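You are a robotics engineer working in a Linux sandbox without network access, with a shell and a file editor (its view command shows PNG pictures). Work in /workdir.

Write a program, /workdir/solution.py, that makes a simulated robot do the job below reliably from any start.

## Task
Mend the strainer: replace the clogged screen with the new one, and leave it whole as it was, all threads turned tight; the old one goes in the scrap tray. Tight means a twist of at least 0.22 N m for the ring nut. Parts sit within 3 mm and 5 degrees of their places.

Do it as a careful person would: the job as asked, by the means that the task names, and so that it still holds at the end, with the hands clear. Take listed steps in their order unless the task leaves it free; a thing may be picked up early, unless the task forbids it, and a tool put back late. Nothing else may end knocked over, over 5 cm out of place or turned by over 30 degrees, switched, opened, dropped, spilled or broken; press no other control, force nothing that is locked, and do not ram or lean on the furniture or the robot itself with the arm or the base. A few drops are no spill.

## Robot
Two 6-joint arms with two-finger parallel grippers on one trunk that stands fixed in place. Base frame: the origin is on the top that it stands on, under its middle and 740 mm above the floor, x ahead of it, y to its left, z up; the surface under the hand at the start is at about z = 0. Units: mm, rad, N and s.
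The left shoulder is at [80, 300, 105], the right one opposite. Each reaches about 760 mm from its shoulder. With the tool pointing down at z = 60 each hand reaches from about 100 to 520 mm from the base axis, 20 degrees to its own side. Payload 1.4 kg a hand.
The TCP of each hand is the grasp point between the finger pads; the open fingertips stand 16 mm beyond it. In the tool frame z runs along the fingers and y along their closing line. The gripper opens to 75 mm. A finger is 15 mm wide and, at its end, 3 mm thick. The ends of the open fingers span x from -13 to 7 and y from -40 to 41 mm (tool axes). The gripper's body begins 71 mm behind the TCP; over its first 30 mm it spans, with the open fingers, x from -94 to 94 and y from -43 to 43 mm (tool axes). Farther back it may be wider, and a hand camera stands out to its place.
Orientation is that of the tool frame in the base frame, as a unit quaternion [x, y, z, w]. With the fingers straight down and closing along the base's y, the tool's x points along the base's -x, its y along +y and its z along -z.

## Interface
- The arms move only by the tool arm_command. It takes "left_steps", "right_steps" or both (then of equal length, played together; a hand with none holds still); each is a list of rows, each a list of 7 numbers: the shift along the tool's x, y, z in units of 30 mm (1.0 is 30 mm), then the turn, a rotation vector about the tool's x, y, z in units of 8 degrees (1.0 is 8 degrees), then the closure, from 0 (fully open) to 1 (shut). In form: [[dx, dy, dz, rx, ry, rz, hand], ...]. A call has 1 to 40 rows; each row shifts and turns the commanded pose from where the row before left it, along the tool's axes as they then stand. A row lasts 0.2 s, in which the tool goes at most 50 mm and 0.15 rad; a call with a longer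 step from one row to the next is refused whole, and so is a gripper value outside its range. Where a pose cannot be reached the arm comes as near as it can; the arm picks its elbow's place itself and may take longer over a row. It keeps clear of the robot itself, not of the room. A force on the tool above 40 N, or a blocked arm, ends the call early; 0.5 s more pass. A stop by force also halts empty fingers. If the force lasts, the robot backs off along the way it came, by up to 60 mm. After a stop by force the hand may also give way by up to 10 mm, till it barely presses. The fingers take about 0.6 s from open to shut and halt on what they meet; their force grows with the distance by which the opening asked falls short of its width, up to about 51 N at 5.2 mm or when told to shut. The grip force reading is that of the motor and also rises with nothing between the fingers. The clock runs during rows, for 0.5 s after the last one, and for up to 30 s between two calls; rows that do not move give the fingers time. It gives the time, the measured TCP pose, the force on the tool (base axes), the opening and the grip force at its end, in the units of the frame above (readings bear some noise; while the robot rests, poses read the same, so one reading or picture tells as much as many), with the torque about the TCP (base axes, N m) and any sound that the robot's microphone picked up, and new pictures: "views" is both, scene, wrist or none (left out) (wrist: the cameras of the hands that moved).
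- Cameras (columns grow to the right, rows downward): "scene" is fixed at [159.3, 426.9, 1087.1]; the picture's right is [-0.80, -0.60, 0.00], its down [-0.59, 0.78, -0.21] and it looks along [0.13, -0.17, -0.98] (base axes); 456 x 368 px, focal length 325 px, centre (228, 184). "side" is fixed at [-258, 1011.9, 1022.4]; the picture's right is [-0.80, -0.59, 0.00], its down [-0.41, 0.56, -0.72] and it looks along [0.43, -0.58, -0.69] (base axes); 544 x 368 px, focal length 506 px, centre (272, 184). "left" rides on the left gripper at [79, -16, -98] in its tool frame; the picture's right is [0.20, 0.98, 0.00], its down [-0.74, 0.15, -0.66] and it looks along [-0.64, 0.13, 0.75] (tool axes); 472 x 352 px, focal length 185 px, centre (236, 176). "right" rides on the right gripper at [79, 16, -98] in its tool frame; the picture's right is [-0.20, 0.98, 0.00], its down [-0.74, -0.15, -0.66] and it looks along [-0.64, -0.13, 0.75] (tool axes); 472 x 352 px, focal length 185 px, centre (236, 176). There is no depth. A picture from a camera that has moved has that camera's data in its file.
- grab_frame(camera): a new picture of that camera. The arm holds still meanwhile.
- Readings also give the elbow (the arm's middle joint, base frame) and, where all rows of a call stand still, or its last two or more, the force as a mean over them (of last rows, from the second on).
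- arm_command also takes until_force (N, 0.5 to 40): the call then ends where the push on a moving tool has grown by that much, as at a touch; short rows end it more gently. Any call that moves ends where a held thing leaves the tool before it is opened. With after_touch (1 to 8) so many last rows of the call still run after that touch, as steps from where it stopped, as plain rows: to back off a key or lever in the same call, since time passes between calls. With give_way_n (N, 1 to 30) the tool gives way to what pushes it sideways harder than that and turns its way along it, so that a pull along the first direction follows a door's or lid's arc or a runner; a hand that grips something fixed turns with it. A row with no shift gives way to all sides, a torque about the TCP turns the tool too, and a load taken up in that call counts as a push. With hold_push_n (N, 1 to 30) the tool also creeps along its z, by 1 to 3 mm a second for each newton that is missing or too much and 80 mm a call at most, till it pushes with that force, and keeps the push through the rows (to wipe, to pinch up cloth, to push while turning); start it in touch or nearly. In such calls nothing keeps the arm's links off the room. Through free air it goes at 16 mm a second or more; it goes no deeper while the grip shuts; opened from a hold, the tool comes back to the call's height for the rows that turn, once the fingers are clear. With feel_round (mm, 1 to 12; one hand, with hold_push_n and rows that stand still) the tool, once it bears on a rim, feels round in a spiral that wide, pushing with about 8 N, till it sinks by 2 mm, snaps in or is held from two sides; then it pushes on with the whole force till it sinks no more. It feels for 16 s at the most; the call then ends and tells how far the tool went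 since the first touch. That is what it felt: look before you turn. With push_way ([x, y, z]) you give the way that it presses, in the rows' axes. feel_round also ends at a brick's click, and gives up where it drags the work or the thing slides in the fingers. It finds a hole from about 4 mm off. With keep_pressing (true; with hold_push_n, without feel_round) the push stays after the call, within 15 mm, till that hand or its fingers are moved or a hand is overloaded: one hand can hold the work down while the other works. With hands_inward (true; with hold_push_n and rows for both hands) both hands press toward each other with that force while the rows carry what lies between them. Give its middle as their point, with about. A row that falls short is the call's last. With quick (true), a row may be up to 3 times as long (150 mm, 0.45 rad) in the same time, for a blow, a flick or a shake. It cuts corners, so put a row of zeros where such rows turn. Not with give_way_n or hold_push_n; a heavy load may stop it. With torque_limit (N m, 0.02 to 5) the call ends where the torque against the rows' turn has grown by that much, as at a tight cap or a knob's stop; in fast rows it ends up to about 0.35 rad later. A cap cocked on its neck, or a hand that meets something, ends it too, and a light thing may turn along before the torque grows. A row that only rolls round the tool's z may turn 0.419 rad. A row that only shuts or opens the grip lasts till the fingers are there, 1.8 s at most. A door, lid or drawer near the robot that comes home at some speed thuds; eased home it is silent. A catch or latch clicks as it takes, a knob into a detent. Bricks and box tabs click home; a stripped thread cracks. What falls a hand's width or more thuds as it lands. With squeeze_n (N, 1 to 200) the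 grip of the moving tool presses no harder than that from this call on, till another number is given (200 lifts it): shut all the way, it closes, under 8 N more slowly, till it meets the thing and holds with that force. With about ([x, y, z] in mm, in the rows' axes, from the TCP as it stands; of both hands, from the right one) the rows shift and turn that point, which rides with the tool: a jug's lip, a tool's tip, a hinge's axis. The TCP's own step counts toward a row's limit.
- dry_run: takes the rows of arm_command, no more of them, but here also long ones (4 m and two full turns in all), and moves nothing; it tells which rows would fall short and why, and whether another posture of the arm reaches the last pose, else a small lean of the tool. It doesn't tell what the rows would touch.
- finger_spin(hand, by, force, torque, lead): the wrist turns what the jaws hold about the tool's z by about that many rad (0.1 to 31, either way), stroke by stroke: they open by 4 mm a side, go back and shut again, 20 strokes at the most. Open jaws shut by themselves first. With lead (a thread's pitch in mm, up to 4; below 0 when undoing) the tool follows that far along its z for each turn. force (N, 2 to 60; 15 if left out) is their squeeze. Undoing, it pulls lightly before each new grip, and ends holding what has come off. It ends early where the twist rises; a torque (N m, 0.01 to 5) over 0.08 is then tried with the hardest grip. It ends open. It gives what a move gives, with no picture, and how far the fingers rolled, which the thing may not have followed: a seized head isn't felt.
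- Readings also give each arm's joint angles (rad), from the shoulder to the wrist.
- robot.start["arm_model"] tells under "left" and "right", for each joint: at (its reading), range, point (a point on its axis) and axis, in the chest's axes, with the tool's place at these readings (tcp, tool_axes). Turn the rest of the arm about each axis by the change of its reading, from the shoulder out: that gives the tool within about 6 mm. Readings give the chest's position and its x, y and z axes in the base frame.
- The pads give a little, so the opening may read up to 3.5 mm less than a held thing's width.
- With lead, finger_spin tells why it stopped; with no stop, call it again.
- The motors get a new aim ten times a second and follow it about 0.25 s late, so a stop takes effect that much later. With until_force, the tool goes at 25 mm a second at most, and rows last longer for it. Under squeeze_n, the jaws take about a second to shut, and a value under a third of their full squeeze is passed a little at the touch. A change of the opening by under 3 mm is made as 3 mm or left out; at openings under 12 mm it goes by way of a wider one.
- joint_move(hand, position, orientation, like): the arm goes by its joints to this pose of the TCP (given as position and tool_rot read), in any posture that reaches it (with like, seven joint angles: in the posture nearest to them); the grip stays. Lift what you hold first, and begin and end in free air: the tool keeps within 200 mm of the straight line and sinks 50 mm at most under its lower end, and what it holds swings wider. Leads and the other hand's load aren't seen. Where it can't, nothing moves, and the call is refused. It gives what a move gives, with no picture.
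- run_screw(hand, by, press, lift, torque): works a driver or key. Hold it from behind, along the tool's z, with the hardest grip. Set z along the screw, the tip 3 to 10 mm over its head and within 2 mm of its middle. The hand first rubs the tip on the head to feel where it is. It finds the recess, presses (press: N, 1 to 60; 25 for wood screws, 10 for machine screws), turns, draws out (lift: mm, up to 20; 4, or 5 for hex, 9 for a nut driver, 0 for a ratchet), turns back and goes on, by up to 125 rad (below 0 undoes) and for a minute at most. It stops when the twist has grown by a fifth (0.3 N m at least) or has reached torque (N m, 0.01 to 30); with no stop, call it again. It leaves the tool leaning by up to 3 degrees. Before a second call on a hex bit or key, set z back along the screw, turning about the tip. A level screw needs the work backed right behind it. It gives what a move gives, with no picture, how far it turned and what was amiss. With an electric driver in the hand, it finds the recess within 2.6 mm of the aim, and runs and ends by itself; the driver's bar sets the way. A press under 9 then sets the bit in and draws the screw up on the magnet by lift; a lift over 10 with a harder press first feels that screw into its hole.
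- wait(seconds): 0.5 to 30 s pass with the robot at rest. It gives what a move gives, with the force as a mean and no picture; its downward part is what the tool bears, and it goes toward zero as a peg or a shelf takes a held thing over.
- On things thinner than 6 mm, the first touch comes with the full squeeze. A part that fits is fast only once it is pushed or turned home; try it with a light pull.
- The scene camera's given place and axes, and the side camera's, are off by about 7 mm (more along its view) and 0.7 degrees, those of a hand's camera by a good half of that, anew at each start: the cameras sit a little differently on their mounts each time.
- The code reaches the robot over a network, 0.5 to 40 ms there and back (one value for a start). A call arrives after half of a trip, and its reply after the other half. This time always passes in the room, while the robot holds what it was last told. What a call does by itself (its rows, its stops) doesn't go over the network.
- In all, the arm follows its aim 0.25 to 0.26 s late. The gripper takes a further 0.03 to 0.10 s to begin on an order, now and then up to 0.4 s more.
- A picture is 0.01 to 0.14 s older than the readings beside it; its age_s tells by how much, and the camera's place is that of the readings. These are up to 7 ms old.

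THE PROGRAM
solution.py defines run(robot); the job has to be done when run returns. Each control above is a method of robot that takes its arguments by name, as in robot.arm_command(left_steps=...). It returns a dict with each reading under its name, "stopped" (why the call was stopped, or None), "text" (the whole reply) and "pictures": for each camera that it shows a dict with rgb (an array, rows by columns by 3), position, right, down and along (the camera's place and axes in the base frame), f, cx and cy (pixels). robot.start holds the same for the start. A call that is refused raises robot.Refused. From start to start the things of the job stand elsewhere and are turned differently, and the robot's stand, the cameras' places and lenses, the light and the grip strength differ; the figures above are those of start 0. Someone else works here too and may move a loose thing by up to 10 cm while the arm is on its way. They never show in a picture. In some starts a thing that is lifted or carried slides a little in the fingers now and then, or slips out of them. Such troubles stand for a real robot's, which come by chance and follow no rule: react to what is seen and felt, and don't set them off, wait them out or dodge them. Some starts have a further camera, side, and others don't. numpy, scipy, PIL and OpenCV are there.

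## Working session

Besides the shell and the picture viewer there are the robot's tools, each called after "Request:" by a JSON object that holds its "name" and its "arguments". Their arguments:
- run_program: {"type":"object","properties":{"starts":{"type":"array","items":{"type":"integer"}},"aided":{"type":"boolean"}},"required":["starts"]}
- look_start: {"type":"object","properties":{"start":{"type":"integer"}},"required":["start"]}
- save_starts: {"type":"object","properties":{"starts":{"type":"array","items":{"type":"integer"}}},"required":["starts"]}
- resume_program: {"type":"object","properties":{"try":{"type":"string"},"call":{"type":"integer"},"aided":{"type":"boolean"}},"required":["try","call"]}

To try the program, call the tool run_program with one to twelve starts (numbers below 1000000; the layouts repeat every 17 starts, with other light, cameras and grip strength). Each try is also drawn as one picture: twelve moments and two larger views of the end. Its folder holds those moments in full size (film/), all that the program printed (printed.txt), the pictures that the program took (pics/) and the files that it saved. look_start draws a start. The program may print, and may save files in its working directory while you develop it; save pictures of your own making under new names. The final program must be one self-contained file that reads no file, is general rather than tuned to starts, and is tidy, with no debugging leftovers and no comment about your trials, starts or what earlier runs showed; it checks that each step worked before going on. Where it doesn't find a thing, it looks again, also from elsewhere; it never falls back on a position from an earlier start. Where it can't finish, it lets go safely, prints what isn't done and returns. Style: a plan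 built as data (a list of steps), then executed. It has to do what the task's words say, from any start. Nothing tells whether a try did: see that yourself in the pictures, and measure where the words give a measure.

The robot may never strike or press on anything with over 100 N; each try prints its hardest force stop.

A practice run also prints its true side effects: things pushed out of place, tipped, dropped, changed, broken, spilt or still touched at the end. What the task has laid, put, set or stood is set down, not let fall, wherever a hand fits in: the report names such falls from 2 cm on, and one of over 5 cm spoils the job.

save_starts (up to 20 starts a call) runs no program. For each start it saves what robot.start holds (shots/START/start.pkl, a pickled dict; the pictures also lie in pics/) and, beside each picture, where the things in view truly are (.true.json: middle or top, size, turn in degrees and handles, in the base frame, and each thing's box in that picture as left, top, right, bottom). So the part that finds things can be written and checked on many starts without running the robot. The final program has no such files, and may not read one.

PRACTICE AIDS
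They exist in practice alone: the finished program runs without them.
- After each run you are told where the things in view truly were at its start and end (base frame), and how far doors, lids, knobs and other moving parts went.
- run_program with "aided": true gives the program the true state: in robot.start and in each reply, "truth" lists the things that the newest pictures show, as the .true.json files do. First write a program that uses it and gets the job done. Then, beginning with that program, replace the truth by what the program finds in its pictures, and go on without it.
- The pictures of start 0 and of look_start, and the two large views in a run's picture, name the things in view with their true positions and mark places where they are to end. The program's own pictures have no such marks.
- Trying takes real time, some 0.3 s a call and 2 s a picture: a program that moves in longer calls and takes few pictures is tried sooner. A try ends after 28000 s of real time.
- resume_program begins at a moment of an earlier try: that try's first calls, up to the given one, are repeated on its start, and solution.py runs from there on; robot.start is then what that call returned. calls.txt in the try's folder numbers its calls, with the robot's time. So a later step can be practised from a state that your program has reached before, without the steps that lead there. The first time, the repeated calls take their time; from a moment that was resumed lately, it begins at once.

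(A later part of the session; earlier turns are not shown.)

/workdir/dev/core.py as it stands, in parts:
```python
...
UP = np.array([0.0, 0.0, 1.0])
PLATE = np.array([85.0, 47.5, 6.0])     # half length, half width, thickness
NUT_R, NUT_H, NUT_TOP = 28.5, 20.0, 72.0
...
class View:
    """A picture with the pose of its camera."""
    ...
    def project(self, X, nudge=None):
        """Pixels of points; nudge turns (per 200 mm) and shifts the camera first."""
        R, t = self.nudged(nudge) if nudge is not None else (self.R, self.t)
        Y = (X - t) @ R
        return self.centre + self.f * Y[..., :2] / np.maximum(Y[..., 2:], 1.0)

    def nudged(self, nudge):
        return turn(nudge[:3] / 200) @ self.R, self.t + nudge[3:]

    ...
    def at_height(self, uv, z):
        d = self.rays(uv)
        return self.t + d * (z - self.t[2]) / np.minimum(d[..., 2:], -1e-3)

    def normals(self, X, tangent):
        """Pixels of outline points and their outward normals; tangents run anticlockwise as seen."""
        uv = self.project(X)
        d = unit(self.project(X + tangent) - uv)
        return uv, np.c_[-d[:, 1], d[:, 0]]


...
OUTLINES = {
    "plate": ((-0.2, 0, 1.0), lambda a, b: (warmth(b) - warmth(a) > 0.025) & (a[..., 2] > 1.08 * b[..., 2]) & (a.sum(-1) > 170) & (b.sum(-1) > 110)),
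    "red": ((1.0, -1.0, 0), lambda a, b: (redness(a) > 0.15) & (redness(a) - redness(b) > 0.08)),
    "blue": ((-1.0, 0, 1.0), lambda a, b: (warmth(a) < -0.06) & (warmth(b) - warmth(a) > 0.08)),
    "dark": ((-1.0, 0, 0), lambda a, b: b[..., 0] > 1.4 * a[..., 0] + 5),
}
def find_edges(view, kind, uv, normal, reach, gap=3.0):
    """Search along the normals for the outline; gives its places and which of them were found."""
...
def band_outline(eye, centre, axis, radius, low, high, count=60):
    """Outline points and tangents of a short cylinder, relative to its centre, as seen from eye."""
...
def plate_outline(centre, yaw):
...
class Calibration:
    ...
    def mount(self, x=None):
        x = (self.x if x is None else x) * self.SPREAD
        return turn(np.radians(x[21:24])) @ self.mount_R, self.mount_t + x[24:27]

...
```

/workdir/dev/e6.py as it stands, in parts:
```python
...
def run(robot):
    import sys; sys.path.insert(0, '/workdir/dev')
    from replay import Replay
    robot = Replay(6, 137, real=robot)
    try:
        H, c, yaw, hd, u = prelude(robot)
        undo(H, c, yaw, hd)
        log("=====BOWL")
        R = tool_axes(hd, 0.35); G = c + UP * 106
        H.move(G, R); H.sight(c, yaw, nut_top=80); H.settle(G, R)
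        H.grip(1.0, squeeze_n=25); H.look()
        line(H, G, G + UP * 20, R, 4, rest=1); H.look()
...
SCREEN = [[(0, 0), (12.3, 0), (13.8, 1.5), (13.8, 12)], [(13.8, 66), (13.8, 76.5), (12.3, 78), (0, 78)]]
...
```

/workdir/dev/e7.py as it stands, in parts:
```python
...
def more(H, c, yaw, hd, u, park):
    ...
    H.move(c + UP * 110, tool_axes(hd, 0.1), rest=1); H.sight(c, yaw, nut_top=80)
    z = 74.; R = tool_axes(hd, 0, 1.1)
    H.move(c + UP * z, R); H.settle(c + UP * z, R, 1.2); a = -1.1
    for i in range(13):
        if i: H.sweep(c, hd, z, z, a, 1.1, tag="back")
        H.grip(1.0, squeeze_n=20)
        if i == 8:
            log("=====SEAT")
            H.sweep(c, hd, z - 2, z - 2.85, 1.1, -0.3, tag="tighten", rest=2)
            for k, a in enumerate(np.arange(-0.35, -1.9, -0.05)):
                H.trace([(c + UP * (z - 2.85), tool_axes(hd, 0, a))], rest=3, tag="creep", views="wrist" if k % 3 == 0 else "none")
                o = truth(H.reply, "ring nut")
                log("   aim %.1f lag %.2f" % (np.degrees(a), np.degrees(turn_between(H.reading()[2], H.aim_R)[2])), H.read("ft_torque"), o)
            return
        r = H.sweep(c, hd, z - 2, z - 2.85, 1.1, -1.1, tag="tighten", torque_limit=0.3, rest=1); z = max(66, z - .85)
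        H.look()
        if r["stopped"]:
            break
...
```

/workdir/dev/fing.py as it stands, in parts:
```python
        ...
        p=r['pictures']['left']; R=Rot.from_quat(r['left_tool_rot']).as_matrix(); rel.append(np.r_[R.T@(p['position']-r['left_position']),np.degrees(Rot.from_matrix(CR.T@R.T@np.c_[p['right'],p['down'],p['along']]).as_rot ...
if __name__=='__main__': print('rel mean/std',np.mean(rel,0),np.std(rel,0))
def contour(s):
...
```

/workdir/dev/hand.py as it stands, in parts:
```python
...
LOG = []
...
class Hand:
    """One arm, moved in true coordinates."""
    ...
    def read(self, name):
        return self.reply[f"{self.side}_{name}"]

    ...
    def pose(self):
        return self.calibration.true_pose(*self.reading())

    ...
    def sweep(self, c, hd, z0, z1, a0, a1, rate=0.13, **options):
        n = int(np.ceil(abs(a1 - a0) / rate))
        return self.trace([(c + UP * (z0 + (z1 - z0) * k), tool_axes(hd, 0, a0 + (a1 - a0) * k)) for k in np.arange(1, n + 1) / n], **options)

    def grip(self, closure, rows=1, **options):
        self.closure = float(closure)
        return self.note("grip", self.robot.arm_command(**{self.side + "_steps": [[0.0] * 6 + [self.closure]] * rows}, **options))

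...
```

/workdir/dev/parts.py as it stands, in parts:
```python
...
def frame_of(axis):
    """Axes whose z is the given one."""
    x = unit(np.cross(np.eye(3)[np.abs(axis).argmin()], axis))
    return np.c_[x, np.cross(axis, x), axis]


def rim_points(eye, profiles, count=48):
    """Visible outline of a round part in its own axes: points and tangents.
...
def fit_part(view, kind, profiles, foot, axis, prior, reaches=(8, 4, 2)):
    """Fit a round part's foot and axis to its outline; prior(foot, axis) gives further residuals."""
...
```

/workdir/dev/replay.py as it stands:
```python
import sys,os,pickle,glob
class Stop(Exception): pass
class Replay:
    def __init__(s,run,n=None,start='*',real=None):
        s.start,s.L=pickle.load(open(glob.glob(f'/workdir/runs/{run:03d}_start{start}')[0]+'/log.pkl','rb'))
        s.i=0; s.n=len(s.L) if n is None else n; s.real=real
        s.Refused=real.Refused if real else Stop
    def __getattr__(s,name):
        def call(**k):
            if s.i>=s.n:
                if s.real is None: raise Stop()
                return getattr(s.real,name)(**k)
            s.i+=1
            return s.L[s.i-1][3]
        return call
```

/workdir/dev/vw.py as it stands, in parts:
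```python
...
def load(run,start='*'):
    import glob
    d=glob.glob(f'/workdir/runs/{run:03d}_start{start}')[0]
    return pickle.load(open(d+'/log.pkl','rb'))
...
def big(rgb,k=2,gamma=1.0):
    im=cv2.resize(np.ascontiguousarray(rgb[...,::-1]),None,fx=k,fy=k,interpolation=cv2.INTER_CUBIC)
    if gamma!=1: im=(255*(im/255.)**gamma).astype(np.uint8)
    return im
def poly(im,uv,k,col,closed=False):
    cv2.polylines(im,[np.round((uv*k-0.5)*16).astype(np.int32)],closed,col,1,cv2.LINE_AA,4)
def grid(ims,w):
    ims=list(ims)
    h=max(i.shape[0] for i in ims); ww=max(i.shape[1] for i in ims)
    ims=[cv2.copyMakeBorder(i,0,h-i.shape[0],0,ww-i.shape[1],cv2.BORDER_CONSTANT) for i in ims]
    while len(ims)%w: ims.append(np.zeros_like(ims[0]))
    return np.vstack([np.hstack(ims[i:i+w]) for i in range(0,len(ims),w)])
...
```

```bash
cd /workdir; sed -n '/=====SEAT/,$p' runs/008_start2/log.txt | python -c "
import sys,re
for l in sys.stdin:
    if l.startswith('   aim'):
        m=re.search(r\"'yaw': ([-0-9.]+)\",l); print('   ',l.split(' {')[0].strip(), m and m.group(1))
    else: print(re.sub(r' scre\[.*| z \[[^]]*\]|P \[[^]]*\]','',l.strip())[:200],end='')
"; cd dev; python -c "
from vw import *
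st,L=load(8); print(L[-3][3]['text']); print([o for o in st['truth'] if 'nut' in o['name']])"
```

```text
=====SEAT251 tighten 359.2  lag [0.3 0.9 2.4] F [3.3, 0.6, 1.9] Tz 0.08 gap 57.1 20.1252 creep 360.6  lag [0.5 1.  2.4] F [2.5, 0.3, 0.9] Tz 0.07 gap 57.1 19.7    aim -20.1 lag 1.01 [-0.07, 0.49, 0.07] 80.0
253 creep 361.9  lag [0.7 0.9 2.4] F [4.2, -0.3, 1.4] Tz 0.04 gap 57.1 19.9    aim -22.9 lag 0.92 [0.0, 0.54, 0.04] 77.0
254 creep 363.3  lag [0.8 1.  2.2] F [2.6, 1.3, 1.0] Tz 0.06 gap 57.1 19.3    aim -25.8 lag 0.91 [-0.02, 0.48, 0.06] 74.0
255 creep 364.6  lag [0.9 0.9 2.3] F [4.4, -0.4, 2.9] Tz 0.09 gap 57.1 19.0    aim -28.6 lag 1.18 [0.02, 0.5, 0.09] 72.0
256 creep 365.9  lag [1.  0.9 2. ] F [4.4, -0.8, 1.6] Tz 0.09 gap 57.1 20.0    aim -31.5 lag 0.72 [0.02, 0.55, 0.09] 68.0
257 creep 367.3  lag [1.1 1.  2. ] F [3.6, -0.4, 1.1] Tz 0.02 gap 57.1 19.3    aim -34.4 lag 0.66 [0.04, 0.43, 0.02] 65.0
258 creep 368.6  lag [1.3 0.9 1.9] F [3.7, -0.6, 1.4] Tz 0.07 gap 57.1 19.0    aim -37.2 lag 0.69 [0.08, 0.54, 0.07] 62.0
259 creep 369.9  lag [1.5 0.9 1.9] F [3.0, 0.1, 1.4] Tz 0.01 gap 57.4 20.1    aim -40.1 lag 0.96 [0.01, 0.55, 0.01] 60.0
260 creep 371.3  lag [1.6 0.8 1.9] F [4.1, -0.8, 0.6] Tz 0.09 gap 57.4 20.0    aim -43.0 lag 0.83 [0.05, 0.48, 0.09] 57.0
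261 creep 372.6  lag [1.8 0.7 1.9] F [3.5, -1.4, 2.1] Tz 0.07 gap 57.4 20.5    aim -45.8 lag 0.77 [0.11, 0.38, 0.07] 54.0
262 creep 374.0  lag [1.9 0.6 1.9] F [2.8, -0.6, 1.5] Tz 0.19 gap 57.4 20.2    aim -48.7 lag 1.77 [0.0, 0.33, 0.19] 52.0
263 creep 375.3  lag [2.1 0.4 1.9] F [4.0, -0.8, 1.8] Tz 0.38 gap 57.4 20.4    aim -51.6 lag 2.94 [0.15, 0.78, 0.38] 50.0
264 creep 376.6  lag [2.2 0.5 2. ] F [3.9, -0.7, 1.6] Tz 0.58 gap 57.4 20.8    aim -54.4 lag 4.16 [-0.01, 0.46, 0.58] 49.0
265 creep 378.0  lag [2.4 1.1 1.9] F [3.0, -1.6, 2.2] Tz 0.64 gap 57.4 21.3    aim -57.3 lag 4.98 [-0.02, 0.36, 0.64] 49.0
266 creep 379.3  lag [2.9 2.3 1.7] F [3.7, -0.5, 0.9] Tz 0.63 gap 57.7 21.7    aim -60.2 lag 4.66 [-0.08, 0.3, 0.63] 48.0
267 creep 380.6  lag [4.1 3.9 1.7] F [4.2, -1.2, 1.2] Tz 0.41 gap 57.4 21.3    aim -63.0 lag 2.99 [0.06, 0.39, 0.41] 48.0
268 creep 382.0  lag [5.1 4.8 1.5] F [4.7, 0.2, 0.8] Tz 0.44 gap 57.1 18.9    aim -65.9 lag 3.12 [0.07, 0.51, 0.44] 48.0
269 creep 383.3  lag [5.7 5.6 1.5] F [3.1, 0.1, 0.0] Tz 0.51 gap 56.8 18.4    aim -68.8 lag 4.09 [-0.09, 0.14, 0.51] 48.0
270 creep 384.7  lag [6.7 6.1 1.2] F [3.9, 0.6, -0.4] Tz 0.52 gap 56.8 17.2    aim -71.6 lag 4.39 [0.02, 0.27, 0.52] 48.0
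271 creep 386.0  lag [7.5 7.  1.2] F [2.3, 2.0, -0.6] Tz 0.59 gap 56.8 17.9    aim -74.5 lag 4.66 [-0.11, 0.14, 0.59] 48.0
272 creep 387.4  lag [7.1 5.7 1.2] F [4.1, -0.6, 0.1] Tz 0.54 gap 57.1 18.0    aim -77.3 lag 4.74 [-0.14, 0.05, 0.54] 48.0
273 creep 388.7  lag [8.2 5.9 1.2] F [4.6, 0.9, -0.5] Tz 0.61 gap 57.1 18.6    aim -80.2 lag 5.05 [0.08, 0.32, 0.61] 48.0
274 creep 390.0  lag [10.1  7.   1.4] F [4.6, -0.8, -0.2] Tz 0.52 gap 56.8 18.1    aim -83.1 lag 4.11 [0.15, 0.27, 0.52] 48.0
275 creep 391.4  lag [11.   7.   1.3] F [4.6, -0.2, -0.2] Tz 0.56 gap 56.8 16.9    aim -85.9 lag 4.89 [-0.16, -0.04, 0.56] 48.0
276 creep 392.7  lag [12.7  7.5  1.3] F [5.8, 2.3, -0.6] Tz 0.45 gap 56.8 16.5    aim -88.8 lag 4.50 [0.01, 0.11, 0.45] 47.0
277 creep 394.0  lag [14.7  7.8  1.6] F [5.2, -0.2, 0.0] Tz 0.55 gap 56.3 19.9    aim -91.7 lag 4.20 [0.26, 0.25, 0.55] 47.0
278 creep 395.4  lag [14.8  7.   1.4] F [6.0, 0.5, 0.3] Tz 0.52 gap 56.3 20.3    aim -94.5 lag 5.11 [-0.07, 0.03, 0.52] 47.0
279 creep 396.7  lag [15.1  6.6  1.6] F [6.3, -0.2, 0.0] Tz 0.46 gap 56.3 20.3    aim -97.4 lag 4.71 [0.07, 0.17, 0.46] 47.0
280 creep 398.0  lag [14.6  5.4  1.6] F [5.4, -0.6, 0.2] Tz 0.46 gap 56.5 20.7    aim -100.3 lag 5.16 [-0.18, -0.03, 0.46] 47.0
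281 creep 399.4  lag [15.   4.9  1.9] F [5.9, 1.2, -0.4] Tz 0.63 gap 56.5 21.3    aim -103.1 lag 6.01 [-0.06, 0.08, 0.63] 47.0
282 creep 400.7  lag [16.1  4.8  2.2] F [5.3, -0.3, -0.5] Tz 0.76 gap 56.5 21.4    aim -106.0 lag 6.62 [-0.37, -0.09, 0.76] 47.0
clock: 398.0
left_position: [252.0, 46.1, 75.7]
left_tool_rot: [0.955, 0.291, 0.012, 0.052]
left_force: [5.4, -0.6, 0.2]
left_mean force: [5.43, -0.12, 0.06]
left_ft_torque: [-0.18, -0.03, 0.46]
left_finger_gap: 56.5
left_finger_force: 20.7
left_joint angles: [1.063, 0.101, 0.0, 1.92, 1.014, 1.574, -1.487]
left_elbow: [82.8, 259.0, 367.9]
right_position: [398.1, -296.1, 121.2]
right_tool_rot: [-0.002, 1.0, 0.003, -0.011]
right_force: [0.1, -0.4, -0.5]
right_mean force: [-0.13, 0.09, 0.27]
right_ft_torque: [0.01, -0.01, -0.01]
right_finger_gap: 75.1
right_finger_force: 0.0
right_joint angles: [0.009, 0.454, 0.0, 1.286, 1.422, 1.566, 0.005]
right_elbow: [196.1, -299.1, 341.9]
left joints allow a turn about the tool's z of: [0.349, -3.84]
chest position: [0.2, 0.2, 105.0]
chest axes: [[1.0, 0.0, 0.0], [0.0, 1.0, 0.0], [0.0, 0.0, 1.0]]
[{'name': 'ring nut', 'centre': [250.0, 50.0, 62.0], 'size': [58.0, 58.0, 20.0], 'yaw': -90.0, 'tilt': 0, 'foot_top_z': [52.0, 72.0]}]
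```

```bash
cd /workdir/dev
python - <<'E'
s=open('e7.py').read()
s=s.replace("""            H.sweep(c, hd, z - 2, z - 2.85, 1.1, -0.3, tag="tighten", rest=2)""","""            H.grip(1.0, squeeze_n=200)
            H.sweep(c, hd, z - 2, z - 2.85, 1.1, -0.7, tag="tighten", rest=2)""").replace("np.arange(-0.35, -1.9, -0.05)","np.arange(-0.75, -1.5, -0.04)")
open('e8.py','w').write(s)
E
cat core.py parts.py hand.py e8.py > ../solution.py
```

```text
(no output)
```

Request:
{"name": "resume_program", "arguments": {"try": "007_start2", "call": 250, "aided": true}}

```text
start 2: the program ran to its end; ended at 386 s after 21 calls; force stops 0; side effects: filter nut is still touched; picture: runs/009_start2/film.png
truly, at the start (base frame, mm): screen middle [285.0, 219.0, 39.0], turned -17.0 degrees; strainer bowl middle [250.0, 50.0, 93.0], turned -90.0 degrees; ring nut middle [250.0, 50.0, 62.0], turned -90.0 degrees; clogged screen middle [250.0, 50.0, 83.0], turned -90.0 degrees; scrap tray top [250.0, -220.0, 4.0], turned -90.0 degrees; scrap tray middle [250.0, -220.0, 20.0], turned -90.0 degrees; leaflet middle [554.0, 55.0, 133.0], turned -94.0 degrees
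truly, at the end (base frame, mm): screen middle [249.0, 50.0, 83.0], turned -50.0 degrees; strainer bowl middle [250.0, 50.0, 93.0], turned -93.0 degrees; ring nut middle [250.0, 50.0, 62.0], turned 42.0 degrees; clogged screen middle [246.0, -153.0, 43.0], turned -104.0 degrees; scrap tray top [250.0, -219.0, 4.0], turned -90.0 degrees; scrap tray middle [250.0, -219.0, 20.0], turned -90.0 degrees; leaflet middle [554.0, 55.0, 133.0], turned -94.0 degrees
```

```bash
cd /workdir; sed -n '/=====SEAT/,$p' runs/009_start2/log.txt | python -c "
import sys,re
for l in sys.stdin:
    if l.startswith('   aim'):
        m=re.search(r\"'yaw': ([-0-9.]+)\",l); print('   ',l.split(' [')[0].strip(), m and m.group(1))
    else: print(re.sub(r' scre\[.*| z \[[^]]*\]|P \[[^]]*\]|F \[[^]]*\]','',l.strip())[:200],end='')
"
```

```text
=====SEAT251 grip 356.6  lag [-2.2 -2.3  0.3]  Tz 0.01 gap 56.8 49.6252 tighten 360.4  lag [1.6 1.  2.7]  Tz 0.08 gap 56.8 49.6253 creep 361.7  lag [1.8 0.9 2.5]  Tz 0.04 gap 56.8 49.3    aim -43.0 lag 0.87 57.0
254 creep 363.0  lag [1.8 0.9 2.5]  Tz 0.08 gap 56.8 50.4    aim -45.3 lag 0.74 55.0
255 creep 364.4  lag [2.  0.7 2.5]  Tz 0.16 gap 56.8 50.2    aim -47.6 lag 1.49 53.0
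256 creep 365.7  lag [2.1 0.7 2.5]  Tz 0.23 gap 56.8 49.7    aim -49.8 lag 2.32 51.0
257 creep 367.1  lag [2.1 0.6 2.6]  Tz 0.42 gap 56.8 50.9    aim -52.1 lag 2.82 50.0
258 creep 368.4  lag [2.2 0.5 2.6]  Tz 0.52 gap 56.8 50.1    aim -54.4 lag 4.29 49.0
259 creep 369.7  lag [2.2 0.3 2.6]  Tz 0.63 gap 56.8 50.5    aim -56.7 lag 5.28 48.0
260 creep 371.1  lag [2.3 0.3 2.6]  Tz 0.83 gap 57.1 50.6    aim -59.0 lag 6.35 47.0
261 creep 372.4  lag [2.3 0.7 2.5]  Tz 0.96 gap 57.1 50.2    aim -61.3 lag 7.26 46.0
262 creep 373.7  lag [2.4 0.6 2.5]  Tz 1.15 gap 57.1 51.2    aim -63.6 lag 8.15 45.0
263 creep 375.1  lag [2.6 1.  2.5]  Tz 1.34 gap 57.1 51.7    aim -65.9 lag 8.88 44.0
264 creep 376.4  lag [2.8 1.  2.3]  Tz 1.37 gap 57.1 52.0    aim -68.2 lag 10.02 43.0
265 creep 377.7  lag [3.2 1.5 2.6]  Tz 1.32 gap 57.4 52.3    aim -70.5 lag 9.92 42.0
266 creep 379.1  lag [5.  3.1 2.2]  Tz 1.08 gap 57.1 51.4    aim -72.8 lag 7.94 42.0
267 creep 380.4  lag [6.  4.6 1.8]  Tz 0.85 gap 56.5 48.7    aim -75.1 lag 6.00 42.0
268 creep 381.8  lag [5.9 4.5 1.9]  Tz 1.16 gap 56.5 48.8    aim -77.3 lag 8.13 42.0
269 creep 383.1  lag [6.9 5.  1.7]  Tz 1.11 gap 56.5 47.7    aim -79.6 lag 8.23 42.0
270 creep 384.4  lag [7.2 5.2 1.7]  Tz 1.38 gap 56.5 48.2    aim -81.9 lag 9.60 42.0
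271 creep 385.8  lag [7.7 5.5 1.6]  Tz 1.46 gap 56.5 48.1    aim -84.2 lag 9.94 42.0
```

```bash
cd /workdir/dev
cat > /tmp/mk.py <<'E'
import sys; sys.path.insert(0,'/workdir/dev')
import os; os.chdir('/tmp')
exec(''.join(open('/workdir/dev/'+f).read() for f in ('core.py','parts.py','hand.py','e6.py')).replace("robot = Replay(6, 137, real=robot)",""))
from replay import *
VIEWS={}
old=Hand.look; olds=Hand.sight
def look(self):
    v=old(self); VIEWS[len(LOG)-1]=(v.picture,v.R,v.t,self.pose(),self.calibration.mount(),LOG[-1][3].get('truth')); return v
def sight(self,*a,**k):
    v=olds(self,*a,**k); VIEWS[len(LOG)-1]=(v.picture,v.R,v.t,self.pose(),self.calibration.mount(),LOG[-1][3].get('truth')); return v
Hand.look=look; Hand.sight=sight
save=lambda r:None
run(Replay(7))
pickle.dump(VIEWS,open('/tmp/v7.pkl','wb')); print(list(VIEWS))
E
python /tmp/mk.py
cat > /tmp/z.py <<'E'
import sys; sys.path.insert(0,'/workdir/dev')
from vw import *
exec(''.join(open('/workdir/dev/'+f).read() for f in ('core.py','parts.py')))
np.set_printoptions(suppress=True,precision=2)
V=pickle.load(open('/tmp/v7.pkl','rb'))
def prof(s):
    c,h,h2,r,L=s
    return [[(0,0),(r-c,0),(r,c),(r,h)],[(r,L-h2),(r,L-c),(r-c,L),(0,L)]]
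for s in [(1.5,12,12,13.8,78),(1.5,12,12,14,78),(1.,12,12,13.8,78)]:
  print(s); ims=[]
  for i in (137,143,150,153,155,157,159):
    pic,R,t,(P,Rt),_,tr=V[i]; v=View(pic,R,t)
    o=[o for o in tr if o['name']=='screen' and 'centre' in o][0]; f0=np.array(o['centre'])-UP*39
    f,a,ag=fit_part(v,'blue',prof(s),f0,UP,lambda f,a: np.r_[(f-f0)/20,(a-UP)/0.2],(4,2,2))
    print(' ',i,f+a*39-o['centre'],np.degrees(a[:2]),ag[0])
    k=6; im=big(pic['rgb'],k,0.6); f=f0;a=UP;F=frame_of(a); X,T=rim_points((t-f)@F,prof(s)); uv,n=v.normals(f+X@F.T,T@F.T)
    for p,q in zip(uv,n): poly(im,np.array([p,p+q*1.5]),k,(0,255,0))
    u=v.project(f+a*45).astype(int); y0=max(0,u[1]-70); ims.append(im[y0*k:(y0+135)*k,(u[0]-30)*k:(u[0]+30)*k])
  if s[0]==1.5 and s[3]==13.8: cv2.imwrite('/workdir/view/a.png',grid(ims[2:],5))
E
python /tmp/z.py
```

```text
[2, 4, 6, 8, 10, 54, 61, 63, 65, 68, 74, 76, 78, 80, 82, 89, 95, 97, 99, 105, 108, 110, 112, 115, 117, 124, 126, 128, 136, 137, 143, 150, 153, 155, 157, 159, 162, 164, 167, 169, 171, 178, 188, 201, 204, 206, 211, 216, 221, 226, 231, 236, 241, 246, 251, 254]
(1.5, 12, 12, 13.8, 78)
  137 [ 2.21 -1.55 -3.12] [ 1.18 -2.26] 81
  143 [ 2.5  -0.62 -3.8 ] [ 1.12 -2.23] 84
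  150 [ 3.47 -2.46 -4.19] [-0.05 -1.27] 60
  153 [ 2.96 -2.02 -3.72] [0.99 0.1 ] 67
  155 [ 2.89 -1.7  -3.63] [0.48 0.33] 80
  157 [ 3.23 -0.74 -3.1 ] [-0.36 -0.97] 81
  159 [ 2.28 -3.11 -4.52] [1.22 1.13] 68
(1.5, 12, 12, 14, 78)
  137 [ 2.66 -1.94 -3.45] [ 1.34 -2.44] 81
  143 [ 2.91 -1.03 -4.11] [ 1.27 -2.4 ] 81
  150 [ 3.82 -2.91 -4.5 ] [ 0.26 -1.32] 60
  153 [ 3.38 -2.49 -4.08] [1.27 0.01] 69
  155 [ 3.63 -2.4  -4.77] [0.7  0.13] 81
  157 [ 4.38 -0.76 -4.45] [-0.26 -0.87] 80
  159 [ 2.3  -4.06 -5.79] [1.28 0.91] 70
(1.0, 12, 12, 13.8, 78)
  137 [ 2.66 -1.96 -3.53] [ 1.15 -2.33] 83
  143 [ 2.95 -1.06 -4.21] [ 1.08 -2.28] 83
  150 [ 3.7  -2.7  -4.53] [ 0.21 -1.41] 62
  153 [ 3.24 -2.29 -4.13] [ 1.21 -0.11] 68
  155 [ 3.34 -2.13 -4.64] [0.68 0.13] 78
  157 [ 3.83 -0.68 -4.2 ] [-0.12 -1.05] 76
  159 [ 2.27 -3.72 -5.62] [1.31 0.96] 70
```

View /workdir/view/a.png

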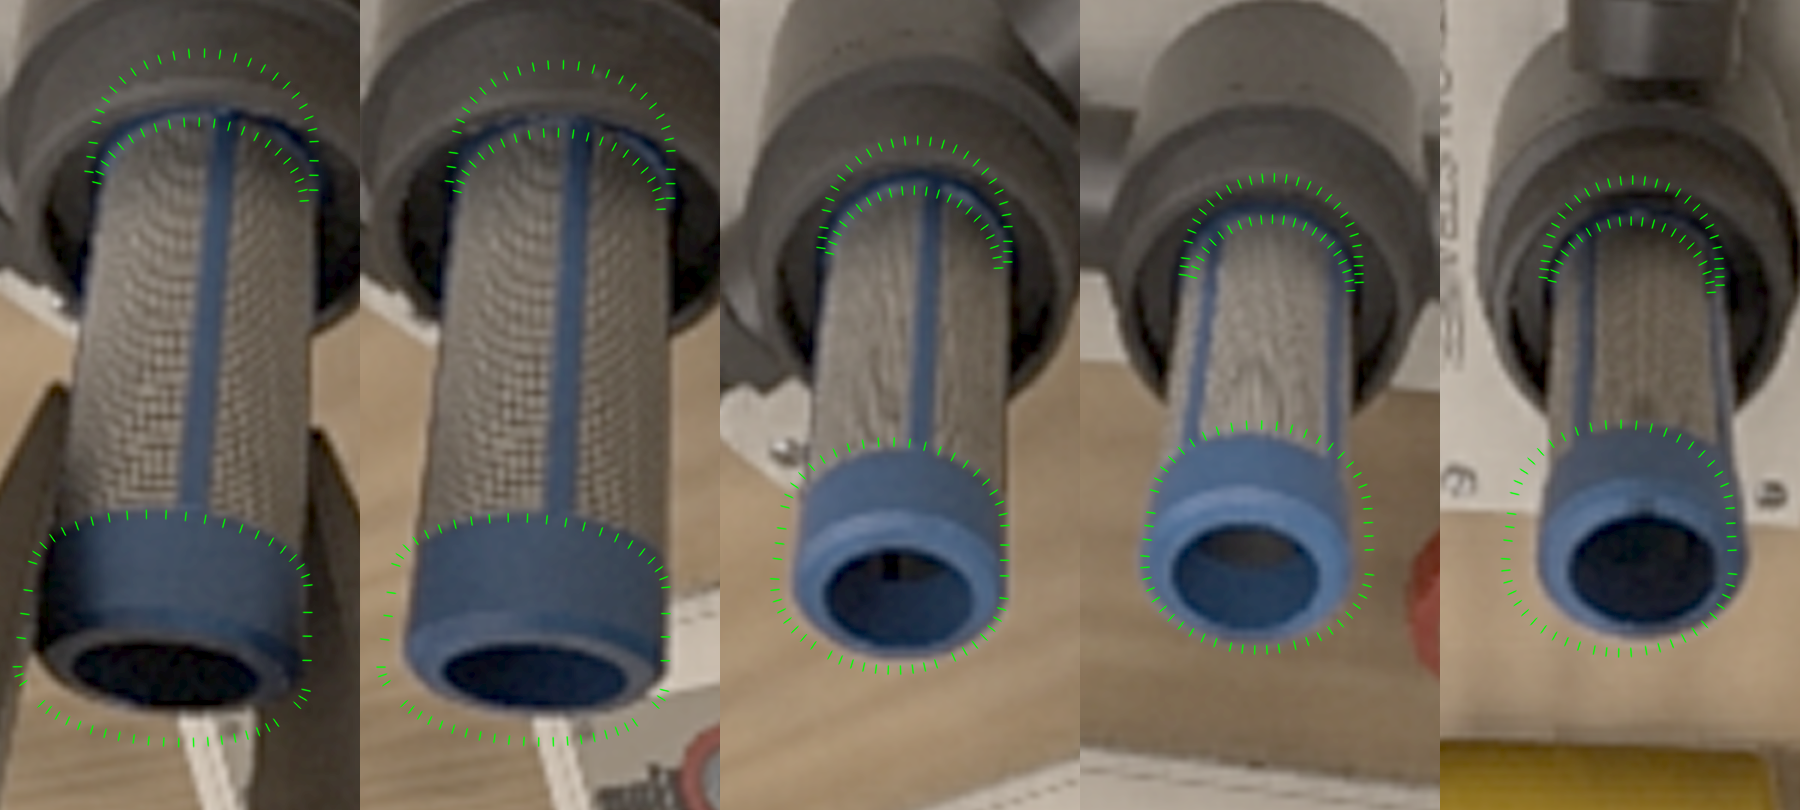

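```bash
cd /workdir/dev; cat > /tmp/z.py <<'E'
import sys; sys.path.insert(0,'/workdir/dev')
from vw import *
exec(''.join(open('/workdir/dev/'+f).read() for f in ('core.py','parts.py')))
np.set_printoptions(suppress=True,precision=2,linewidth=150)
V=pickle.load(open('/tmp/v7.pkl','rb'))
prof=[[(0,0),(12.3,0),(13.8,1.5),(13.8,12)],[(13.8,66),(13.8,76.5),(12.3,78),(0,78)]]
# gather edge rays per circle
D=[]
for i in (153,155,157,159):
    pic,R,t,(P,Rt),_,tr=V[i]; v=View(pic,R,t)
    f0=np.array([250,50,44.])
    f,a,ag=fit_part(v,'blue',prof,f0,UP,lambda f,a: np.r_[(f-f0)/20,(a-UP)/0.2],(6,4,2,2))
    F=frame_of(a); X,T=rim_points((t-f)@F,prof,96); uv,n=v.normals(f+X@F.T,T@F.T); e,ok=find_edges(v,'blue',uv,n,2)
    for z in (12,66,76.5,78):
        m=ok&(np.abs(X[:,2]-z)<.01)&(np.abs(((e-uv)*n).sum(1))<1.2)
        if m.sum(): D.append((i,z,v,e[m]))
    print(i,t,[(d[1],len(d[3])) for d in D if d[0]==i])
for zs in [(12,),(66,),(76.5,)]:
    def res(x):
        out=[]
        for i,z,v,e in D:
            if z in zs:
                Q=v.at_height(e,x[2]); out.append(np.hypot(*(Q[:,:2]-x[:2]).T)-x[3])
        return np.concatenate(out)
    r=least_squares(res,[250,50,44+zs[0],14],loss='soft_l1',f_scale=.3); print(zs,r.x,np.std(r.fun),len(r.fun))
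E
python /tmp/z.py
```

```text
153 [175.15 122.69 162.63] [(12, 29), (66, 43), (76.5, 12), (78, 39)]
155 [174.61 123.42 216.87] [(12, 39), (66, 43), (76.5, 32), (78, 19)]
157 [152.21  45.49 226.06] [(12, 23), (66, 41), (76.5, 43), (78, 9)]
159 [247.23 145.54 226.49] [(12, 24), (66, 40), (76.5, 53)]
(12,) [251.27  49.26  53.28  12.76] 0.3852760722367884 115
(66,) [252.93  48.73 106.94  13.8 ] 0.25093111755758496 167
(76.5,) [252.88  48.79 117.67  13.57] 0.16911557988888554 140
```

```bash
cd /workdir/dev; cat > /tmp/ba.py <<'E'
import sys; sys.path.insert(0,'/workdir/dev')
from vw import *
exec(''.join(open('/workdir/dev/'+f).read() for f in ('core.py','parts.py')))
np.set_printoptions(suppress=True,precision=2,linewidth=150)
V=pickle.load(open('/tmp/v7.pkl','rb'))
c=np.array([250,50,0.]); yaw=np.radians(-90)
ims=[]
for i in (4,8,157,159):
    pic,R,t,(P,Rt),_,tr=V[i]; v=View(pic,R,t)
    k=5; im=big(pic['rgb'],k,0.8)
    for z,col in ((6,(0,255,0)),(0,(0,0,255))):
        Q=c+np.array([[47.5,85,z],[47.5,-85,z],[-47.5,-85,z],[-47.5,85,z]])
        uv=v.project(Q)
        for a,b in zip(uv,np.roll(uv,1,0)):
            for s in np.arange(0,1,.1): poly(im,np.array([a+(b-a)*s,a+(b-a)*(s+.02)]),k,col)
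    u=v.project(c).astype(int); y0=max(0,u[1]-75); ims.append(im[y0*k:(y0+150)*k,(u[0]-95)*k:(u[0]+95)*k])
cv2.imwrite('/workdir/view/a.png',grid(ims,2))
E
python /tmp/ba.py
```

```text
(no output)
```

View /workdir/view/a.png

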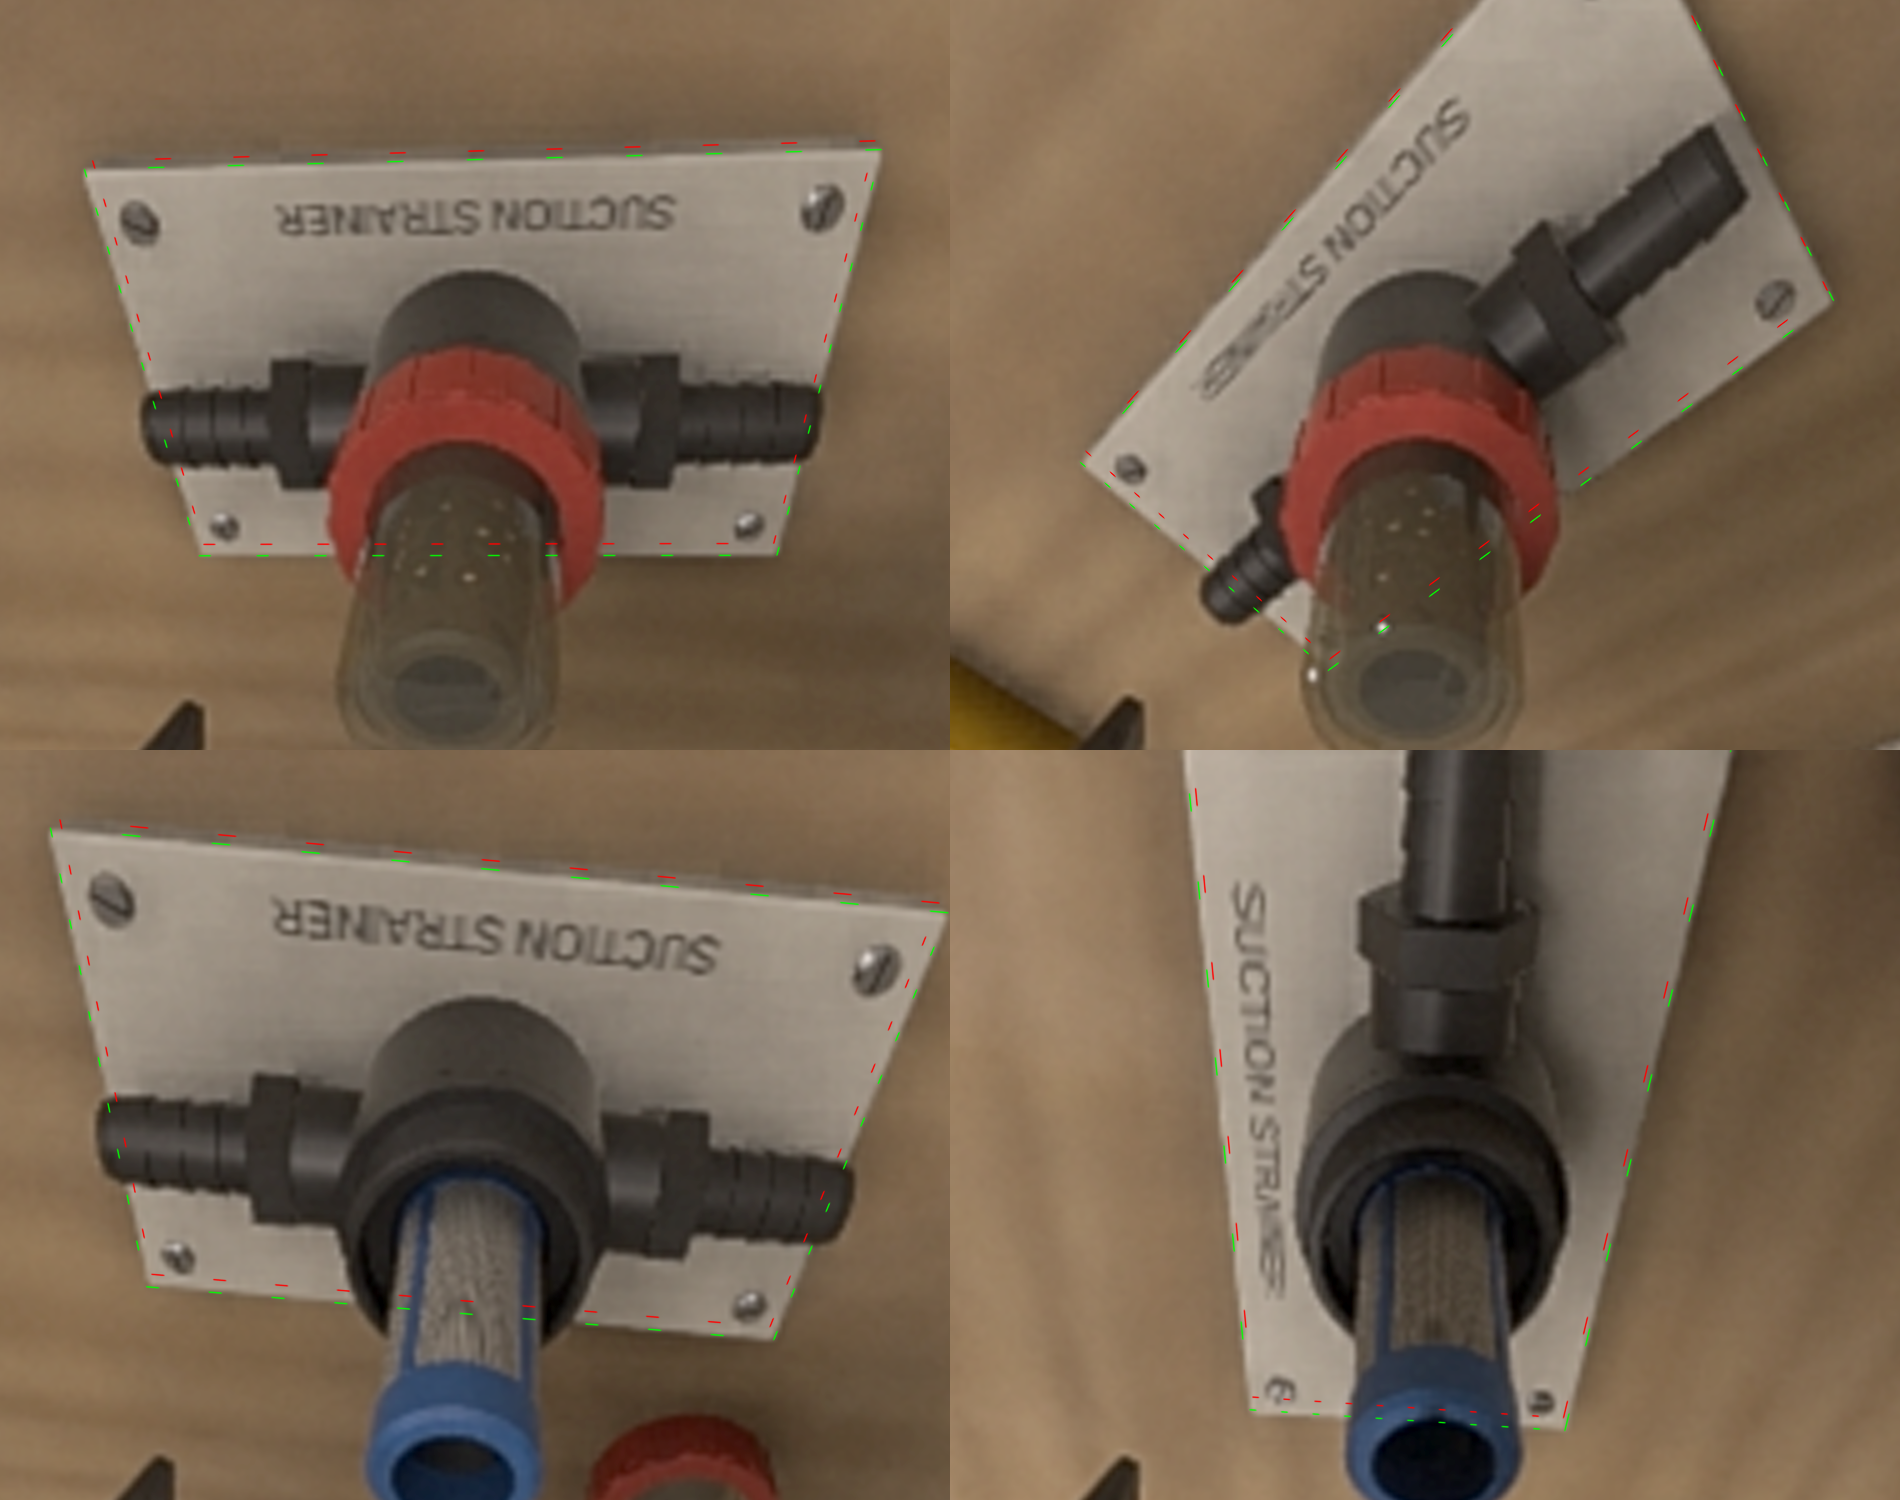

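```bash
cd /workdir/dev; cat > /tmp/scan.py <<'E'
import sys; sys.path.insert(0,'/workdir/dev')
import os; os.chdir('/tmp')
exec(''.join(open('/workdir/dev/'+f).read() for f in ('core.py','parts.py','hand.py','e6.py')).replace("robot = Replay(6, 137, real=robot)",""))
from replay import *
np.set_printoptions(suppress=True,precision=2,linewidth=150)
VIEWS={}; HH=[]
old=Hand.look; olds=Hand.sight
def look(self):
    v=old(self); VIEWS[len(LOG)-1]=v; return v
def sight(self,*a,**k):
    v=olds(self,*a,**k); VIEWS[len(LOG)-1]=v; HH[:]=[self]; return v
Hand.look=look; Hand.sight=sight
save=lambda r:None
RP=Replay(7)
oldfit=fit_camera; RES=[]
def fit_camera(view,centre,yaw,height,nut_top,cov,reaches,start=None):
    x,info,ag=oldfit(view,centre,yaw,height,nut_top,cov,reaches,start)
    v=View(view.picture,*view.nudged(x)); X,T=plate_outline(centre,yaw); uv,n=v.normals(X,T); e,ok=find_edges(v,'plate',uv,n,2); m=((e-uv)*n).sum(1)[ok]
    a=np.sqrt(np.mean(np.minimum(m**2,1))); b=np.nan
    if nut_top:
        P,T,_=band_outline(v.t,centre+UP*nut_top,UP,NUT_R,-NUT_H,0); uv,n=v.normals(P+centre+UP*nut_top,T); e,ok=find_edges(v,'red',uv,n,2); m=((e-uv)*n).sum(1)[ok]; b=np.sqrt(np.mean(np.minimum(m**2,1)))
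    RES.append((a,b)); return x,info,ag
def go(plate,nr=28.5,mix=(-0.2,0,1)):
    global NUT_R
    PLATE[:]=plate; NUT_R=nr; LOG.clear(); RES.clear(); RP.i=0; RP.n=210; OUTLINES['plate']=(mix,OUTLINES['plate'][1])
    try: run(RP)
    except Stop: pass
    D=[]
    for i in (153,155,157,159):
        v=VIEWS[i]; f0=np.array([250,50,44.])
        f,a,ag=fit_part(v,'blue',SCREEN,f0,UP,lambda f,a: np.r_[(f-f0)/20,(a-UP)/0.2],(6,4,2,2))
        F=frame_of(a); X,T=rim_points((v.t-f)@F,SCREEN,96); uv,n=v.normals(f+X@F.T,T@F.T); e,ok=find_edges(v,'blue',uv,n,2)
        m=ok&(np.abs(X[:,2]-66)<.01)&(np.abs(((e-uv)*n).sum(1))<1.2); D.append((v,e[m]))
    res=lambda x: np.concatenate([np.hypot(*(v.at_height(e,x[2])[:,:2]-x[:2]).T)-x[3] for v,e in D])
    r=least_squares(res,[250,50,110,14],loss='soft_l1',f_scale=.3)
    cal=HH[0].calibration
    print(plate,nr,mix,'ring',r.x-[250,50,110,0],'%.2f'%np.std(r.fun),'res',np.nanmean(RES,0),'|x|2 %.1f'%(cal.x@cal.x),'mount',cal.x[21:]*cal.SPREAD[21:],flush=True)
if __name__=='__main__':
  for p in [(85,47.5,6),(85,47.5,8),(85,47.5,10),(85,47,8)]: go(p)
  for p in [(85,47.5,6),(85,47.5,8),(85,47.5,10)]: go(p,28.5,(0.4,0.3,0.3))
  go((85,47.5,8),29,(0.4,0.3,0.3)); go((85,47.5,8),28,(0.4,0.3,0.3))
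E
python /tmp/scan.py
```

```text
(85, 47.5, 6) 28.5 (-0.2, 0, 1) ring [ 2.93 -1.27 -3.06 13.8 ] 0.25 res [0.26 0.51] |x|2 5.7 mount [ 0.04 -0.17 -0.07 -0.33  0.1   0.09]Traceback (most recent call last):
  File "/tmp/scan.py", line 39, in <module>
    for p in [(85,47.5,6),(85,47.5,8),(85,47.5,10),(85,47,8)]: go(p)
                                                               ~~^^^
  File "/tmp/scan.py", line 26, in go
    try: run(RP)
         ~~~^^^^
  File "<string>", line 564, in run
  File "/tmp/scan.py", line 11, in sight
    v=olds(self,*a,**k); VIEWS[len(LOG)-1]=v; HH[:]=[self]; return v
  File "<string>", line 501, in sight
  File "/tmp/scan.py", line 9, in look
    v=old(self); VIEWS[len(LOG)-1]=v; return v
  File "<string>", line 498, in look
KeyError: 'left'
```

```bash
cd /workdir/dev; python - <<'E'
s=open('/tmp/scan.py').read()
s=s.replace("""    try: run(RP)
    except Stop: pass
""","""    H=Hand(RP,'left')
    for i,h,nt in [(2,131,72),(4,131,72),(6,131,72),(8,131,72),(10,131,72),(54,131,80),(80,131,None),(82,131,None),(110,62,None),(112,62,None),(153,131,None),(155,131,None),(157,131,None),(159,131,None),(206,131,80)]:
        RP.i=i; VIEWS[i]=olds(H,np.array([250,50,0.]),-np.pi/2,h,nt,i==2)
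    HH[:]=[H]
""").replace("Hand.look=look; Hand.sight=sight","")
open('/tmp/scan.py','w').write(s)
E
python /tmp/scan.py
```

```text
(85, 47.5, 6) 28.5 (-0.2, 0, 1) ring [ 0.  0.  0. 14.] nan res [0.62 0.89] |x|2 81.7 mount [ 0.24  0.16  0.11  0.02 -0.08 -0.05]
(85, 47.5, 8) 28.5 (-0.2, 0, 1) ring [ 0.  0.  0. 14.] nan res [0.52 1.  ] |x|2 80.5 mount [ 0.09  0.18  0.09  0.01 -0.09 -0.03]
(85, 47.5, 10) 28.5 (-0.2, 0, 1) ring [ 0.  0.  0. 14.] nan res [0.68 0.77] |x|2 93.1 mount [ 0.19  0.13  0.22  0.02 -0.07 -0.07]
(85, 47, 8) 28.5 (-0.2, 0, 1) ring [ 0.  0.  0. 14.] nan res [0.7  0.55] |x|2 91.6 mount [ 0.24  0.14  0.25  0.01 -0.07 -0.07]
(85, 47.5, 6) 28.5 (0.4, 0.3, 0.3) ring [ 0.  0.  0. 14.] nan res [0.57 0.66] |x|2 80.2 mount [ 0.28  0.18  0.18  0.01 -0.07 -0.05]
(85, 47.5, 8) 28.5 (0.4, 0.3, 0.3) ring [ 0.  0.  0. 14.] nan res [0.42 0.58] |x|2 70.1 mount [ 0.23  0.07  0.07  0.04 -0.07  0.01]
(85, 47.5, 10) 28.5 (0.4, 0.3, 0.3) ring [ 0.  0.  0. 14.] nan res [0.46 0.56] |x|2 72.8 mount [ 0.27  0.03  0.07  0.05 -0.07  0.03]
(85, 47.5, 8) 29 (0.4, 0.3, 0.3) ring [ 0.  0.  0. 14.] nan res [0.55 0.55] |x|2 73.3 mount [ 0.12  0.06  0.06  0.04 -0.08  0.01]
(85, 47.5, 8) 28 (0.4, 0.3, 0.3) ring [ 0.  0.  0. 14.] nan res [0.54 0.68] |x|2 70.5 mount [ 0.23  0.06  0.07  0.04 -0.07  0.01]
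numpy/_core/fromnumeric.py:3860: RuntimeWarning: Mean of empty slice.
  return _methods._mean(a, axis=axis, dtype=dtype,
numpy/_core/_methods.py:144: RuntimeWarning: invalid value encountered in scalar divide
  ret = ret.dtype.type(ret / rcount)
numpy/_core/_methods.py:222: RuntimeWarning: Degrees of freedom <= 0 for slice
  ret = _var(a, axis=axis, dtype=dtype, out=out, ddof=ddof,
numpy/_core/_methods.py:180: RuntimeWarning: invalid value encountered in divide
  arrmean = um.true_divide(arrmean, div, out=arrmean,
numpy/_core/_methods.py:214: RuntimeWarning: invalid value encountered in scalar divide
  ret = ret.dtype.type(ret / rcount)
```

```bash
cd /workdir/dev; sed -i "s/        RP.i=i; VIEWS/        H.reply=[l[3] for l in RP.L[:i] if 'left_position' in l[3]][-1]; RP.i=i; VIEWS/" /tmp/scan.py; python /tmp/scan.py 2>&1 | cut -c1-200
```

```text
(85, 47.5, 6) 28.5 (-0.2, 0, 1) ring [ 2.84 -1.27 -2.83 13.86] 0.26 res [0.27 0.51] |x|2 5.7 mount [ 0.05 -0.16 -0.06 -0.34  0.09  0.1 ]
(85, 47.5, 8) 28.5 (-0.2, 0, 1) ring [ 1.92 -0.42 -1.34 13.74] 0.26 res [0.22 0.5 ] |x|2 5.3 mount [ 0.04 -0.19  0.03 -0.29  0.05  0.09]
(85, 47.5, 10) 28.5 (-0.2, 0, 1) ring [ 1.11  0.54  0.1  13.7 ] 0.28 res [0.19 0.54] |x|2 5.3 mount [ 0.03 -0.22  0.14 -0.25 -0.01  0.08]
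(85, 47, 8) 28.5 (-0.2, 0, 1) ring [ 2.91  0.09 -1.96 13.85] 0.32 res [0.34 0.7 ] |x|2 5.6 mount [-0.06 -0.26  0.16 -0.24 -0.03  0.08]
(85, 47.5, 6) 28.5 (0.4, 0.3, 0.3) ring [ 2.8  -1.28 -2.75 13.86] 0.26 res [0.26 0.5 ] |x|2 5.7 mount [ 0.06 -0.15 -0.06 -0.33  0.09  0.1 ]
(85, 47.5, 8) 28.5 (0.4, 0.3, 0.3) ring [ 1.91 -0.43 -1.27 13.76] 0.25 res [0.22 0.5 ] |x|2 5.3 mount [ 0.04 -0.18  0.03 -0.29  0.05  0.09]
(85, 47.5, 10) 28.5 (0.4, 0.3, 0.3) ring [ 1.07  0.54  0.18 13.7 ] 0.28 res [0.18 0.54] |x|2 5.3 mount [ 0.03 -0.21  0.14 -0.25 -0.01  0.08]
(85, 47.5, 8) 29 (0.4, 0.3, 0.3) ring [ 1.55 -0.07 -1.51 13.75] 0.25 res [0.21 0.53] |x|2 5.2 mount [ 0.06 -0.2   0.05 -0.21  0.03  0.07]
(85, 47.5, 8) 28 (0.4, 0.3, 0.3) ring [ 2.47 -0.67 -1.02 13.81] 0.26 res [0.22 0.58] |x|2 5.4 mount [ 0.03 -0.16  0.   -0.31  0.06  0.1 ]
```

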